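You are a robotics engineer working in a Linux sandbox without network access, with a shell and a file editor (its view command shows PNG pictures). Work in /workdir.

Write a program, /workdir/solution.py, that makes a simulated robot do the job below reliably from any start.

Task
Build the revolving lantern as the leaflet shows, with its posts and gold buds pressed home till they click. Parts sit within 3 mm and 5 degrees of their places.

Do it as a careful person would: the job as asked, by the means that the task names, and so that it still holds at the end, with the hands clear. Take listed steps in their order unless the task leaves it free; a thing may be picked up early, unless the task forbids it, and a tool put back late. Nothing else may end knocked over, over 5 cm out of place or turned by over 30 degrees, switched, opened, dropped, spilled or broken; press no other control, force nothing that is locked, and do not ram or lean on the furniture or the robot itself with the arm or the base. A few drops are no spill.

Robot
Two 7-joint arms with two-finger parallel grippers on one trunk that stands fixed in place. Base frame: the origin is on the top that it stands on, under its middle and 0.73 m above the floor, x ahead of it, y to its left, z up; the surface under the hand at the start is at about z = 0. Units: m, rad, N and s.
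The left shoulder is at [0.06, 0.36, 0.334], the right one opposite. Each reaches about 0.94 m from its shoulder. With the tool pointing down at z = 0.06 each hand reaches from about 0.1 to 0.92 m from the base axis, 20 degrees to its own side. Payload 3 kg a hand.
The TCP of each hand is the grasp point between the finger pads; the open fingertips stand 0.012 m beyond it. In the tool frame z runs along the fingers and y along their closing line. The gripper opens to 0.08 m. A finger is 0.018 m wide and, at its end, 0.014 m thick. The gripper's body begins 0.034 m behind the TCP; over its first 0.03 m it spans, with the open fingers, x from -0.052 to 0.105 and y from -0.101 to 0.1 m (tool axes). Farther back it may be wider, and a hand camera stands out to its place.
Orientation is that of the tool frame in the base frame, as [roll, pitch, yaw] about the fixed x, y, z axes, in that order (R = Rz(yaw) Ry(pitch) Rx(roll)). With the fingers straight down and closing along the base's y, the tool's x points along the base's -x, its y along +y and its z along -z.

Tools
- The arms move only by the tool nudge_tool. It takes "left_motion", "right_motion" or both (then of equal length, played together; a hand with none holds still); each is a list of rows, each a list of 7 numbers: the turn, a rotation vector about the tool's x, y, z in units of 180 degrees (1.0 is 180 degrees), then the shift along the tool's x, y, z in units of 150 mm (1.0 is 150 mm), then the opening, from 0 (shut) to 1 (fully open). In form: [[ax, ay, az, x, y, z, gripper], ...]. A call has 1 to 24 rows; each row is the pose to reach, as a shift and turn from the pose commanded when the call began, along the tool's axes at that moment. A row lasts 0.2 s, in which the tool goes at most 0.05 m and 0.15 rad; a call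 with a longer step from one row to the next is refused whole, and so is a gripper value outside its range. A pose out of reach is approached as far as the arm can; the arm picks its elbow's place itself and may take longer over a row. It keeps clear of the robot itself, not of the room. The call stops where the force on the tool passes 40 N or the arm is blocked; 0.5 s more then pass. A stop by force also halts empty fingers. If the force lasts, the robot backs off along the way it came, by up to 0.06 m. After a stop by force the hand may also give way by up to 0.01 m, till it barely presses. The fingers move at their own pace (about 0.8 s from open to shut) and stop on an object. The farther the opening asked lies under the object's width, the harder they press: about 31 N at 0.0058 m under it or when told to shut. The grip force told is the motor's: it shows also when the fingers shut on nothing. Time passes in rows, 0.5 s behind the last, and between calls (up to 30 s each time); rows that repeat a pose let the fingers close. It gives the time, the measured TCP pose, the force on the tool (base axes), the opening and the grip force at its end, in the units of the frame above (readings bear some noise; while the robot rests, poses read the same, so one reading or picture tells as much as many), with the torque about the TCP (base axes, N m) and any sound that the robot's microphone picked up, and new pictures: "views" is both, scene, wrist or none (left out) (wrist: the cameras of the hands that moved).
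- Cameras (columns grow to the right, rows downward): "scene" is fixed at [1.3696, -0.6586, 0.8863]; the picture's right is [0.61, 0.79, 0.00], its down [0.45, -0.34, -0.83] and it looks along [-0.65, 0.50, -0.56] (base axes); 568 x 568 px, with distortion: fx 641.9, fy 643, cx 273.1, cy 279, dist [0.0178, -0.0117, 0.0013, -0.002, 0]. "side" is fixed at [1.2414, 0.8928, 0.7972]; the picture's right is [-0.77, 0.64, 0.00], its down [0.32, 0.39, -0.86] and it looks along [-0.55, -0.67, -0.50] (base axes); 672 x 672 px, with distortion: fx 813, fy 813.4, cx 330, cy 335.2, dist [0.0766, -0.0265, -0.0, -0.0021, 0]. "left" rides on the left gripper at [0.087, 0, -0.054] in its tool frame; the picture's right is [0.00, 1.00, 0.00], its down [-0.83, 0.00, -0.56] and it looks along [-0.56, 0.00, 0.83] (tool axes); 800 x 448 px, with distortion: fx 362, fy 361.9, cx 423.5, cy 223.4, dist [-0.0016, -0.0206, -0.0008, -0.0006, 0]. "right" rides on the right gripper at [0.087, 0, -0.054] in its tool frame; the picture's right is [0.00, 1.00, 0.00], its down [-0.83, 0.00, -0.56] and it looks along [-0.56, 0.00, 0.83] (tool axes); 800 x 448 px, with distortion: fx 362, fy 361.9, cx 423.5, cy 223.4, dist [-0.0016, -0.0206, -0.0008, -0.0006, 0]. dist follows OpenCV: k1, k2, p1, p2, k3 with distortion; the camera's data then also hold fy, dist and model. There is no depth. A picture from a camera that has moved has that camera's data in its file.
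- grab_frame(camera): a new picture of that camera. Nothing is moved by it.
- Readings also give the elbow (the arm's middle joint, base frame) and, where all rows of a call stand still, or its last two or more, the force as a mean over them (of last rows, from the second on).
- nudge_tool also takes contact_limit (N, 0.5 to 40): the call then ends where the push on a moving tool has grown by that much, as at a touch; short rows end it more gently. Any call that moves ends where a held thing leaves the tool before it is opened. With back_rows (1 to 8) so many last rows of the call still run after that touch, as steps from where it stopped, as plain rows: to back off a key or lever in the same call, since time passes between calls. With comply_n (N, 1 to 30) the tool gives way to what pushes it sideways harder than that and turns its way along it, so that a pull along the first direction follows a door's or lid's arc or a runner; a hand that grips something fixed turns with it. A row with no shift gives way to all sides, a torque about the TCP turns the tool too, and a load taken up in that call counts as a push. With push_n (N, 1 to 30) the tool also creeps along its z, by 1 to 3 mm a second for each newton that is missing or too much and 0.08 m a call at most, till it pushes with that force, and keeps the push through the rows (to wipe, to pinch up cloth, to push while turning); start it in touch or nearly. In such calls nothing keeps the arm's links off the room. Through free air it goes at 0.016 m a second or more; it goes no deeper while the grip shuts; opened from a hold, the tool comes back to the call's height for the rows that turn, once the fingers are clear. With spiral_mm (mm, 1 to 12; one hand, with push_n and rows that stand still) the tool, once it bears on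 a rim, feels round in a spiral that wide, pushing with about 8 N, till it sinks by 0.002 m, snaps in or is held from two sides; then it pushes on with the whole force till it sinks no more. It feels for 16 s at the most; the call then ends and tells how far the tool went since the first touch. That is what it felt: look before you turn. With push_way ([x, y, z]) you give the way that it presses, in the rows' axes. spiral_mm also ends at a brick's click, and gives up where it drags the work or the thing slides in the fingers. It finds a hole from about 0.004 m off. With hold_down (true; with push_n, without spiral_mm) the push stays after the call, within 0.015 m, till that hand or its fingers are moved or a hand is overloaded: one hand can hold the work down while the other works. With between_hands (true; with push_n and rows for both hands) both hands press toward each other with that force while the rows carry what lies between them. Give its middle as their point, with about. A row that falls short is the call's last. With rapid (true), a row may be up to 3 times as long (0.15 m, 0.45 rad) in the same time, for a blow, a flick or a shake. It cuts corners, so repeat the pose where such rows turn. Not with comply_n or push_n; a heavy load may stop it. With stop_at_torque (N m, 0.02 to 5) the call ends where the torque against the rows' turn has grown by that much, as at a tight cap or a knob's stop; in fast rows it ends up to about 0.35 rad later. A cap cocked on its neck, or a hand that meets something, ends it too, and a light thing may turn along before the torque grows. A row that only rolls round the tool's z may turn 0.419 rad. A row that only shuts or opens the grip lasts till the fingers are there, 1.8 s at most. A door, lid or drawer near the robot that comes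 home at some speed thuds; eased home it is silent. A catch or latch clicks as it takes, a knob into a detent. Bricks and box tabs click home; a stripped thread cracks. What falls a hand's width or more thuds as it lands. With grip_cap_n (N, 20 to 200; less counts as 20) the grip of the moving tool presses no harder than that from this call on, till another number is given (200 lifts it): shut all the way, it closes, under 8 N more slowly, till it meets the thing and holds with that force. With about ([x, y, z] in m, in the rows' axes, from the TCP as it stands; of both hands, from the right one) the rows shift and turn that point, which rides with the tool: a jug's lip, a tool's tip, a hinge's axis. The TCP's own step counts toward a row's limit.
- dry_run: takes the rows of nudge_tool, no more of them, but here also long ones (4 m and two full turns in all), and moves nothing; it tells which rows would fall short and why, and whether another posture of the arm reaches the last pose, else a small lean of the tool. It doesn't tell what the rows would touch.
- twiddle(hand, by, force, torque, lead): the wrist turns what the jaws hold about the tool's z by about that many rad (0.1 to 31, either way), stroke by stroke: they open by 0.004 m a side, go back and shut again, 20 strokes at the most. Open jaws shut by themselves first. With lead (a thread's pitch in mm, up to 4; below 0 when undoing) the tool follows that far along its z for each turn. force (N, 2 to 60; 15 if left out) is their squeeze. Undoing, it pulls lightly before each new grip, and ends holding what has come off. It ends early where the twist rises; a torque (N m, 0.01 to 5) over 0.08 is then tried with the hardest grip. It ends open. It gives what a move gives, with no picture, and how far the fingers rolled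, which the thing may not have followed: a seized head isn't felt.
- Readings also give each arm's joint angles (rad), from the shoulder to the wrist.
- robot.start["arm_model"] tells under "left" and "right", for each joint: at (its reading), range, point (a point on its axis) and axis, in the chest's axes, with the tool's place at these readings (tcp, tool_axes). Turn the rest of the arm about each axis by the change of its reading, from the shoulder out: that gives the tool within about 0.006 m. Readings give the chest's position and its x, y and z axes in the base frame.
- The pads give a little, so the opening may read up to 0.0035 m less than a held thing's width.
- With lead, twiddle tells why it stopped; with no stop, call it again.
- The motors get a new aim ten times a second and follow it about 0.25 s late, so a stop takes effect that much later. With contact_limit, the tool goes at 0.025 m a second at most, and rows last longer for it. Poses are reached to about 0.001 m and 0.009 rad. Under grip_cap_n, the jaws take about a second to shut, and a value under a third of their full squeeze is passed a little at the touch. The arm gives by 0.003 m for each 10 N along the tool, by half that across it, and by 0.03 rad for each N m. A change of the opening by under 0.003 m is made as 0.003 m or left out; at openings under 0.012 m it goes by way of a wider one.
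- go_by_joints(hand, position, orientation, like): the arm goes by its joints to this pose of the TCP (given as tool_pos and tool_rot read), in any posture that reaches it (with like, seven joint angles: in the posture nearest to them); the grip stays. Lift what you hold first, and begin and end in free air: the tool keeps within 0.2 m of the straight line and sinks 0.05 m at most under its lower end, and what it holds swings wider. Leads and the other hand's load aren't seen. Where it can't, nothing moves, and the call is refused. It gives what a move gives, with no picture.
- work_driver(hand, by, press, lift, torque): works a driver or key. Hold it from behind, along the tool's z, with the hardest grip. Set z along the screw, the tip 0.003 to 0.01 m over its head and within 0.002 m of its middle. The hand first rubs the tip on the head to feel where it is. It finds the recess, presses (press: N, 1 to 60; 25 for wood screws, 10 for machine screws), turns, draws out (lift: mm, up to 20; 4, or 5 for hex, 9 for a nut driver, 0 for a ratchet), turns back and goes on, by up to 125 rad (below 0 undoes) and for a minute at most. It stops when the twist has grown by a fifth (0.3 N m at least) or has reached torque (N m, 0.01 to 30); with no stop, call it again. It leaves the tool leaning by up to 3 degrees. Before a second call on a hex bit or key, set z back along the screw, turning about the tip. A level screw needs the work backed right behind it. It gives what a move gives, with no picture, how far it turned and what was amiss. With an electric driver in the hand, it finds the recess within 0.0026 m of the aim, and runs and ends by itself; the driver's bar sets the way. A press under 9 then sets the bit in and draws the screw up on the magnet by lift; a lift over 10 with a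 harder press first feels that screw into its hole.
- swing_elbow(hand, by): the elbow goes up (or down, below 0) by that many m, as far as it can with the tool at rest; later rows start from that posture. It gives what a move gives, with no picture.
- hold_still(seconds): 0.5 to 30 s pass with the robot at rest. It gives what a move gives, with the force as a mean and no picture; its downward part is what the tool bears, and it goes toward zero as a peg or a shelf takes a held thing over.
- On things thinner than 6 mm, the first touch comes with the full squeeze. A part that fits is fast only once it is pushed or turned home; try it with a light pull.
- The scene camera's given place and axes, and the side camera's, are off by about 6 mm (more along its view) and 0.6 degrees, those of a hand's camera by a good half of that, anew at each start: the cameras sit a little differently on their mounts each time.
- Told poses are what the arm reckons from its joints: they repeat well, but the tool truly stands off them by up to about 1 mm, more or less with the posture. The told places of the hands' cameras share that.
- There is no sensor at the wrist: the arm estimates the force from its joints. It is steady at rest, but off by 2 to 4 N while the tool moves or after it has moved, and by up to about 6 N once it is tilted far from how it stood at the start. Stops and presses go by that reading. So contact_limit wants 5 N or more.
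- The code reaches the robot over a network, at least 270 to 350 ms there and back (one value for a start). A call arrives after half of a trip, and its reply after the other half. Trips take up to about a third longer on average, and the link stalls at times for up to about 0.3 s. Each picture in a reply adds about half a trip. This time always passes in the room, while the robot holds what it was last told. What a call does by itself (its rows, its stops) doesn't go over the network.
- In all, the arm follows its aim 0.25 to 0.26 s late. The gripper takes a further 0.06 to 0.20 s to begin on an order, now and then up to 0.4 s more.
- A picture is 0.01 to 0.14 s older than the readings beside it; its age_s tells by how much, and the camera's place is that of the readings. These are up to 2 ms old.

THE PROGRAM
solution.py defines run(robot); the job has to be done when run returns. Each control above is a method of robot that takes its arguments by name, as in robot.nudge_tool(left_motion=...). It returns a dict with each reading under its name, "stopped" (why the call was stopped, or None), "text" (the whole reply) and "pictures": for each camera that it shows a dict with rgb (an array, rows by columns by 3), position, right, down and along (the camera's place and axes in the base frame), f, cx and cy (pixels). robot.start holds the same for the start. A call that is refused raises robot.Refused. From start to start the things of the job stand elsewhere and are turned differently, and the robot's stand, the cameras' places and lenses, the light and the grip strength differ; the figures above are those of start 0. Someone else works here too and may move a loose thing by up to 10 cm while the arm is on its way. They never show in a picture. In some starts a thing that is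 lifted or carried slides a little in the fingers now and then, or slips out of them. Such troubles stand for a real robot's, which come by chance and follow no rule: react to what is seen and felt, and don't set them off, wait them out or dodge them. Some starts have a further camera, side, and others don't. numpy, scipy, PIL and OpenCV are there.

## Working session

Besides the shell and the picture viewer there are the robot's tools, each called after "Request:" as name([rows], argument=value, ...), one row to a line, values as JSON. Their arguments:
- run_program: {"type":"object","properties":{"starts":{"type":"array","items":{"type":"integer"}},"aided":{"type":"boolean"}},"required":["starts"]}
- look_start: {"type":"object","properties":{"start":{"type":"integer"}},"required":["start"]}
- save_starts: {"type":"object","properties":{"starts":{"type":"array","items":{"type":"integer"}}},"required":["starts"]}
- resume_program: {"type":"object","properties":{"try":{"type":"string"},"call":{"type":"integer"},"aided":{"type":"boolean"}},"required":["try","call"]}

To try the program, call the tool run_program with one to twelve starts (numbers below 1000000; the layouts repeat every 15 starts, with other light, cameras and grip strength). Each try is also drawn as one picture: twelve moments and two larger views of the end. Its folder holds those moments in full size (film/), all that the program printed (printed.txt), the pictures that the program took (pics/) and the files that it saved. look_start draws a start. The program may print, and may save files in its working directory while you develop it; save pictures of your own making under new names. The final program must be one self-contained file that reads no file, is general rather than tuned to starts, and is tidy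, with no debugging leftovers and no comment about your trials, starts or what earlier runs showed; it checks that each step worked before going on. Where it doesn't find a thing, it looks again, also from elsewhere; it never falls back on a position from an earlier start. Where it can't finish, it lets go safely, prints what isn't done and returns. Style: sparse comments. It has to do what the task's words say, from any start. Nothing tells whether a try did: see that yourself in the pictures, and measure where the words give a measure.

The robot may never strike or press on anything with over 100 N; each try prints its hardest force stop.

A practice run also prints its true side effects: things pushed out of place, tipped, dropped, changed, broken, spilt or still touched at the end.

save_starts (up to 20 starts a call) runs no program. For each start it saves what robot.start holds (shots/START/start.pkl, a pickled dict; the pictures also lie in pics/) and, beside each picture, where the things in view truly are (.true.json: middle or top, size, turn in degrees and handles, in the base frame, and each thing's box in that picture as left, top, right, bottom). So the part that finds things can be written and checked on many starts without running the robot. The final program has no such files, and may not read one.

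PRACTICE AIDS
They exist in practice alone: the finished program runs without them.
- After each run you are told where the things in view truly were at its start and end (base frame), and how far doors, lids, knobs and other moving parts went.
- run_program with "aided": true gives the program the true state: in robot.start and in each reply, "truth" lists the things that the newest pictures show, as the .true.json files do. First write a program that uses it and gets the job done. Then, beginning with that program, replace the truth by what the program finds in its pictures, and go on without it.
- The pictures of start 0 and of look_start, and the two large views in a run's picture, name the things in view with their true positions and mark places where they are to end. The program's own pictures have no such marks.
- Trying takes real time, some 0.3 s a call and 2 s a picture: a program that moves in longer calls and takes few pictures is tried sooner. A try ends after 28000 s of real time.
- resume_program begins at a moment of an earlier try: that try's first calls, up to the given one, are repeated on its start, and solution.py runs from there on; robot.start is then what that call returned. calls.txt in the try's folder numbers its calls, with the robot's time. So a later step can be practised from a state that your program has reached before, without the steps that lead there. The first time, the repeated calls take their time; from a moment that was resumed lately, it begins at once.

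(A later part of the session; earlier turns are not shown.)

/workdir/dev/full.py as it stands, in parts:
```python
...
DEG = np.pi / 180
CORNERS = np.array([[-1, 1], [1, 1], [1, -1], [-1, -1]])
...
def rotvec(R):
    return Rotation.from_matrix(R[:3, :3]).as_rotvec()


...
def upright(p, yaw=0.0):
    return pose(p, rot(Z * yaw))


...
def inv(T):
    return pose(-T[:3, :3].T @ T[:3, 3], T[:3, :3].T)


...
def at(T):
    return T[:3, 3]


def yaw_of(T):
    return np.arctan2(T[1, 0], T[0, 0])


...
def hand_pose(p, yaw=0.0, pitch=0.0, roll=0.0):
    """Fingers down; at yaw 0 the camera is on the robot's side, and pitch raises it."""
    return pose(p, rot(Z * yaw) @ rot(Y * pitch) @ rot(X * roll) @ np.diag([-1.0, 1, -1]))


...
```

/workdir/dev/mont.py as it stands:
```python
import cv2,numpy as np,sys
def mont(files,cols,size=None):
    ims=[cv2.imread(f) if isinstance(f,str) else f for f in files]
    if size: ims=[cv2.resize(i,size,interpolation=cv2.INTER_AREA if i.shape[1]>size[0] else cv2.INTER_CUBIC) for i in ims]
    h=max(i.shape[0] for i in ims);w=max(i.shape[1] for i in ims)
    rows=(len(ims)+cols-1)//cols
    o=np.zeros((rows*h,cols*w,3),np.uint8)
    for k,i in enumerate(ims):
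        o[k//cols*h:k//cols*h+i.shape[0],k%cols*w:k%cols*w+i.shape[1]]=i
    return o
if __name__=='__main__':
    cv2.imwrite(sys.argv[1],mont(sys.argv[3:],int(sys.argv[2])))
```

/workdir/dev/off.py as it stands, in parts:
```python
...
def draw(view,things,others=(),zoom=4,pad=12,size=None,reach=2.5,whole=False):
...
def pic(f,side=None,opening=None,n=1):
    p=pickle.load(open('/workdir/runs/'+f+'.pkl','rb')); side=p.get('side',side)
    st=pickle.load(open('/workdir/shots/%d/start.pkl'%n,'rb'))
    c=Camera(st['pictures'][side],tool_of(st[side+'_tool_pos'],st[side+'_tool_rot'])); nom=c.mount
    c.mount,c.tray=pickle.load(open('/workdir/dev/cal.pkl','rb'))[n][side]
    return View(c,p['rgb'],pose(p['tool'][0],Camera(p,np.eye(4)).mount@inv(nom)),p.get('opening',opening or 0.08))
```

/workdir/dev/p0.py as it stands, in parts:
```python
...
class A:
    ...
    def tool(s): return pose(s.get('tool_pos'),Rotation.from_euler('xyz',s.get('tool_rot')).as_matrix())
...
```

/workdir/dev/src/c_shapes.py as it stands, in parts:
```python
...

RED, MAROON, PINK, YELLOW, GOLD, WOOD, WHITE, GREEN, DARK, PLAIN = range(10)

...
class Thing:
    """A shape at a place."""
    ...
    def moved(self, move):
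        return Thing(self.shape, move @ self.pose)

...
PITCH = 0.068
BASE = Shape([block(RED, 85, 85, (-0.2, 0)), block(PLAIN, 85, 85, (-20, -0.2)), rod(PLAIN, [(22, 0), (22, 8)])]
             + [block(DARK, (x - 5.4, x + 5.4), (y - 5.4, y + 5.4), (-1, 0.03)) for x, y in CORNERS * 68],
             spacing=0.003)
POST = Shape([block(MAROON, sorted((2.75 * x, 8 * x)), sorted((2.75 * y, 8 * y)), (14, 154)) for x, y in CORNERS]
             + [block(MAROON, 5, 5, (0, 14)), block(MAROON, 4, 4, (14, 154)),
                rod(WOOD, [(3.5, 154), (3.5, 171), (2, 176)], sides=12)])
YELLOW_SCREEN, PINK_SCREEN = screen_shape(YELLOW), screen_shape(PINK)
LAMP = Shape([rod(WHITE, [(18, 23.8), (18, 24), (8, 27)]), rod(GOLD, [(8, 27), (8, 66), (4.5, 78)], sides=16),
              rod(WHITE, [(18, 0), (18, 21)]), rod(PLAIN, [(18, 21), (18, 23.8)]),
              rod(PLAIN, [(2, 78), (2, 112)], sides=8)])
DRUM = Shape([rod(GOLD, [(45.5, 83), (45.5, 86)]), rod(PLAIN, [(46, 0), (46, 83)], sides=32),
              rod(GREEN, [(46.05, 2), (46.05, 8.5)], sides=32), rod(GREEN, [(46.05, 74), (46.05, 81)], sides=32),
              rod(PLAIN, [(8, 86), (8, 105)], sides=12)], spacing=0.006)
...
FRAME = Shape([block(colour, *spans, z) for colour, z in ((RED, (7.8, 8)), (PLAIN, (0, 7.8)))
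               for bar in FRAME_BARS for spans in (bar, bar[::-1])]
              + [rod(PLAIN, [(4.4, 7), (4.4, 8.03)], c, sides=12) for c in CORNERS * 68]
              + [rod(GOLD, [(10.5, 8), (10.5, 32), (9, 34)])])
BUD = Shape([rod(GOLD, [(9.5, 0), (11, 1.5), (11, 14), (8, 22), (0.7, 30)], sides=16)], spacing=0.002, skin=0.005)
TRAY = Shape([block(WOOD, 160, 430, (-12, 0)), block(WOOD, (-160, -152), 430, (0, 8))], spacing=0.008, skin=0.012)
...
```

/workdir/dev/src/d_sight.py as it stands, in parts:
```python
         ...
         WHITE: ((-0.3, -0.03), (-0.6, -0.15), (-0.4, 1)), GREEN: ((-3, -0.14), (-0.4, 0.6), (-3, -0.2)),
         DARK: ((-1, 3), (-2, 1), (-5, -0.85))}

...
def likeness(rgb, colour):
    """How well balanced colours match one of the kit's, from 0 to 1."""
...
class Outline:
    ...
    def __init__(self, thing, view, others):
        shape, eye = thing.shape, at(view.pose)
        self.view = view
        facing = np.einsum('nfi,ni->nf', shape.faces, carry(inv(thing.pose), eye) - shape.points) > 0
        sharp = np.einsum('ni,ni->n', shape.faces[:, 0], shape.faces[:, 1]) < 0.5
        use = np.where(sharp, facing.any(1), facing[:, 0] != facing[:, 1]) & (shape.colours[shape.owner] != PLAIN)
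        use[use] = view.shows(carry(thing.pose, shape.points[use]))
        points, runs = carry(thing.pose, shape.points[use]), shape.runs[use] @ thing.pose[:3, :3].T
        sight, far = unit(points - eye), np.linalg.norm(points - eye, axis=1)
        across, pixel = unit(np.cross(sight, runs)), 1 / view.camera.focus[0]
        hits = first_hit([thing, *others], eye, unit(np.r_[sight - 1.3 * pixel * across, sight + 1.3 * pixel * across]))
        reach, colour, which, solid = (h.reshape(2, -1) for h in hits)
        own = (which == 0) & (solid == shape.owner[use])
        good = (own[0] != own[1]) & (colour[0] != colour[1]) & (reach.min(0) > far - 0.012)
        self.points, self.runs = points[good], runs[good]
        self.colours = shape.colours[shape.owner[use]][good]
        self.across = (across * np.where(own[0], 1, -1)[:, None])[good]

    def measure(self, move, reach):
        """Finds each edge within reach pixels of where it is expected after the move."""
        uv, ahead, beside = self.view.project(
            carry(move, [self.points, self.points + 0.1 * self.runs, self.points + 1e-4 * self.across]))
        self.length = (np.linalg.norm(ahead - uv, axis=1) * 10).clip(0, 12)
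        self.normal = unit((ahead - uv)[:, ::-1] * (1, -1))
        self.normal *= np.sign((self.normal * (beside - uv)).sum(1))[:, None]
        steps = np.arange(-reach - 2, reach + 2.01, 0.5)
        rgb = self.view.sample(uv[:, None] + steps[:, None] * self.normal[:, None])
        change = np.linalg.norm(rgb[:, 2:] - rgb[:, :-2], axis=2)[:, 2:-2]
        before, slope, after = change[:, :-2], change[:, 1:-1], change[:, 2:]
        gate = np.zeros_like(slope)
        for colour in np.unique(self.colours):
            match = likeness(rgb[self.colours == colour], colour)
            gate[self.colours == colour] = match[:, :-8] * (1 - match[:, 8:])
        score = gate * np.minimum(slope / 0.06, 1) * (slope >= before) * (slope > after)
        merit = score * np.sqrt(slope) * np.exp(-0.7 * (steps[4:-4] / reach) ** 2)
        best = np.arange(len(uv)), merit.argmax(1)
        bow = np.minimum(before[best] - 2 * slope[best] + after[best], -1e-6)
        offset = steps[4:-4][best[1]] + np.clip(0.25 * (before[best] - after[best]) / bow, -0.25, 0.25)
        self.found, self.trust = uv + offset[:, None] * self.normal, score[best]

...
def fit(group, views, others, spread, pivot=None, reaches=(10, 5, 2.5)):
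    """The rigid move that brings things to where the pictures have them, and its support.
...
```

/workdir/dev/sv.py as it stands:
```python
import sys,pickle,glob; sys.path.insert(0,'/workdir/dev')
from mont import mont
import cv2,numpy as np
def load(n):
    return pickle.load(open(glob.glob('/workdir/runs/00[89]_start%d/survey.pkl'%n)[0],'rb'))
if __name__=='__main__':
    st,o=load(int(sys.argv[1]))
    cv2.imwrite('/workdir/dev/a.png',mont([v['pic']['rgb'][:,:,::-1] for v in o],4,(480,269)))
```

View /workdir/dev/a.png

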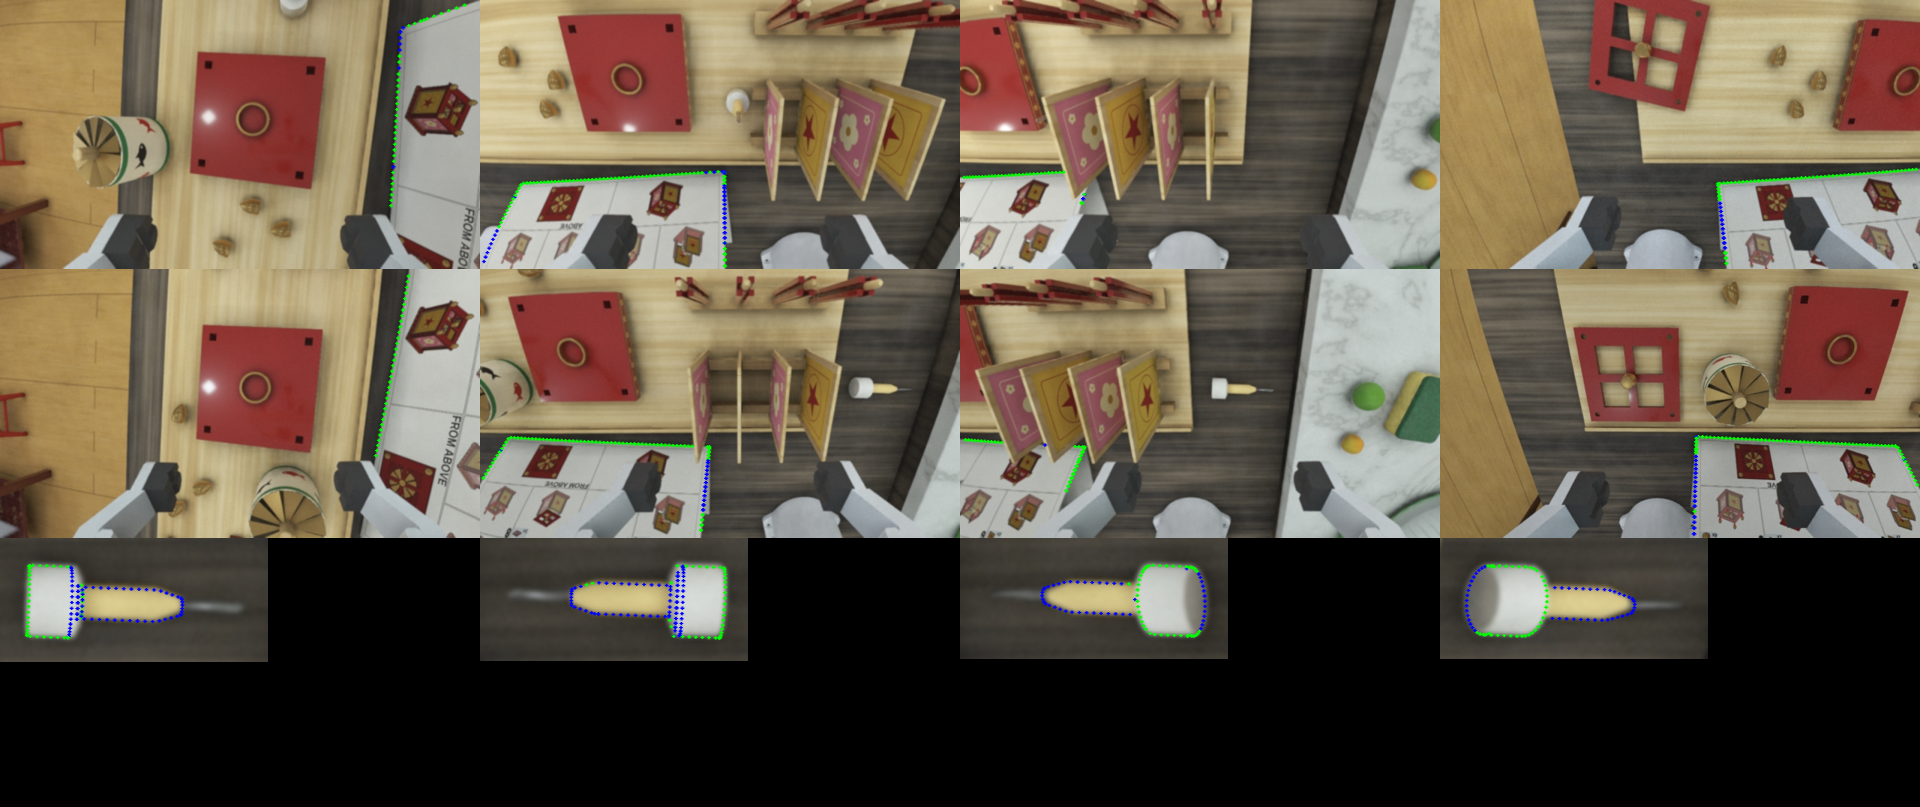

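```bash
cd /workdir && python3 - <<'E'
s=open('dev/src/c_shapes.py').read()
s=s.replace("RED, MAROON, PINK, YELLOW, GOLD, WOOD, WHITE, GREEN, DARK, PLAIN = range(10)","TABLE, RED, MAROON, PINK, YELLOW, GOLD, WOOD, WHITE, GREEN, DARK, PLAIN = range(-1, 10)")
open('dev/src/c_shapes.py','w').write(s)
s=open('dev/src/d_sight.py').read()
s=s.replace("DARK: ((-1, 3), (-2, 1), (-5, -0.85))}","DARK: ((-1, 3), (-2, 1), (-5, -0.85)), TABLE: ((-0.18, 0.14), (-0.45, -0.02), (-3, -0.42))}")
s=s.replace('''        self.colours = shape.colours[shape.owner[use]][good]
''','''        self.inner, self.outer = np.where(own[0], colour, colour[::-1])[:, good]
''')
s=s.replace('''        for colour in np.unique(self.colours):
            match = likeness(rgb[self.colours == colour], colour)
            gate[self.colours == colour] = match[:, :-8] * (1 - match[:, 8:])
''','''        for colour in np.unique(self.inner):
            match = likeness(rgb[self.inner == colour], colour)
            gate[self.inner == colour] = match[:, :-8] * (1 - match[:, 8:])
        for colour in {TABLE, RED} & set(self.outer.tolist()):
            rows = (self.outer == colour) & (self.inner != DARK)
            if rows.any():
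                match = likeness(rgb[rows], colour)
                gate[rows] = np.maximum(gate[rows], 0.8 * match[:, 8:] * (1 - match[:, :-8]))
''')
open('dev/src/d_sight.py','w').write(s)
E
cat > dev/t13.py <<'E'
from off import *
B=np.array([0.475,0.055,0.04]); base=Thing(BASE,upright(B)); tray=Thing(TRAY,upright(B-Z*.028))
posts=[Thing(POST,upright(B+np.r_[c*PITCH,-.014])) for c in CORNERS]
lamp=Thing(LAMP,upright(B)); drum=Thing(DRUM,upright(B+Z*.03)); frame=Thing(FRAME,upright(B+Z*.142))
scr=[Thing(PINK_SCREEN,upright(B-X*PITCH,np.pi/2)),Thing(YELLOW_SCREEN,upright(B+X*PITCH,np.pi/2)),Thing(PINK_SCREEN,upright(B+Y*PITCH)),Thing(YELLOW_SCREEN,upright(B-Y*PITCH))]
ims=[]
def held(f,S,h,built,yaw=0):
    v=pic(f); t=Thing(S,v.tool@inv(hand_pose([0,0,h])))
    Mb,sb=fit(built,[v],[tray,t],(2,2,.3,.05,.05,1.5),base.pose); b2=[x.moved(Mb) for x in built]
    M,s=fit([t],[v],b2+[tray],(1.5,.7,2,.6,2,1),v.tool); u=t.moved(M)
    print('%-24s'%f,'base',(at(Mb@base.pose)-B)*1e3,round(yaw_of(Mb)/DEG,2),round(sb,2),'held',(at(inv(v.tool)@M@v.tool))*1e3,rotvec(inv(v.tool)@M@v.tool)/DEG,round(s,2),'foot',(at(u.pose)-at(Mb@base.pose))*1e3,'tool',(at(t.pose)-B)*1e3)
    ims.append(draw(v,b2+[u],[tray],zoom=.8,whole=True))
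order=[0,1,3,2]
for k in range(4): held('010_start1/post%d'%k,POST,.147,[base]+[posts[i] for i in order[:k]])
held('011_start1/lamp_over',LAMP,.097,[base]+posts)
held('011_start1/drum_over2',DRUM,.099,[base]+posts+[lamp])
for k in range(3): held('012_start1/s%d_over'%k,scr[k].shape,.133,[base]+posts+[lamp,drum]+scr[:k])
held('013_start1/f_over',FRAME,.024,[base]+posts+[lamp,drum]+scr)
for k in range(2): held('013_start1/b%d_peg'%k,BUD,.014,[base]+posts+[lamp,drum,frame]+scr)
cv2.imwrite('a.png',mont(ims,3))
E
cd dev && python3 t13.py
```

```text
010_start1/post0         base [ 0.42  0.13 -0.47] -0.2 0.72 held [-1.83  0.46  2.12] [ 0.16 -1.41  0.16] 0.57 foot [-63.67  67.58   8.2 ] tool [-68.7   67.64   9.8 ]
010_start1/post1         base [ 0.64  0.45 -0.07] 0.07 0.77 held [-1.38  0.38  2.41] [ 0.09 -1.51  0.09] 0.65 foot [72.41 67.74  7.7 ] tool [67.79 68.06 10.  ]
010_start1/post2         base [ 0.4   0.4  -0.44] -0.0 0.69 held [-1.59  0.28  1.75] [ 0.02 -0.42 -0.05] 0.45 foot [-66.08 -67.93   9.  ] tool [-68.35 -67.76  10.3 ]
010_start1/post3         base [ 0.16 -0.2  -0.11] 0.19 0.73 held [-2.29  0.41 -1.09] [ 0.02 -0.55  0.11] 0.75 foot [ 71.39 -67.78  11.11] tool [ 67.84 -68.32   9.9 ]
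011_start1/lamp_over     base [ 0.47  0.02 -0.58] 0.15 0.58 held [0.43 0.32 0.7 ] [-0.05 -1.33  0.03] 0.49 foot [ 1.33  0.94 15.5 ] tool [-0.02  0.57 15.6 ]
011_start1/drum_over2    base [ 0.29 -0.29  0.27] 0.24 0.45 held [-0.58  0.17  1.22] [-0.15  0.51  0.37] 0.58 foot [-0.13  0.85 79.51] tool [ 0.46  0.13 81.  ]
012_start1/s0_over       base [-0.28  0.59  0.18] 0.04 0.58 held [-0.97  0.12 -0.  ] [ 0.03 -0.05  0.28] 0.92 foot [-67.3    0.67 150.13] tool [-67.53   0.18 150.3 ]
012_start1/s1_over       base [-0.51  0.41 -0.09] 0.27 0.51 held [-1.12  0.12 -0.13] [ 0.04 -0.38  0.28] 0.92 foot [ 68.22   1.34 150.73] tool [ 67.75  -0.25 150.5 ]
012_start1/s2_over       base [ 0.62  0.33 -0.43] 0.09 0.52 held [-0.88  0.29 -0.41] [-0.   -0.63  0.12] 0.71 foot [  1.49  68.42 151.65] tool [ -0.23  68.45 150.8 ]
013_start1/f_over        base [-0.01  1.35 -0.26] -0.68 0.24 held [-1.07  0.23 -0.31] [ 0.06  0.13 -0.19] 0.45 foot [  1.14  -0.72 171.77] tool [  0.11   0.43 171.2 ]
013_start1/b0_peg        base [1.44 0.61 0.19] -0.06 0.39 held [ 0.35 -0.16  0.6 ] [0.01 0.01 0.01] 0.25 foot [ 66.49  67.37 169.51] tool [ 68.29  68.15 170.3 ]
013_start1/b1_peg        base [ 0.47  0.19 -0.12] -0.19 0.44 held [-0.15  0.01 -0.53] [-0.02 -0.11  0.07] 0.59 foot [-68.37  68.   170.56] tool [-68.08  68.17 169.9 ]
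```

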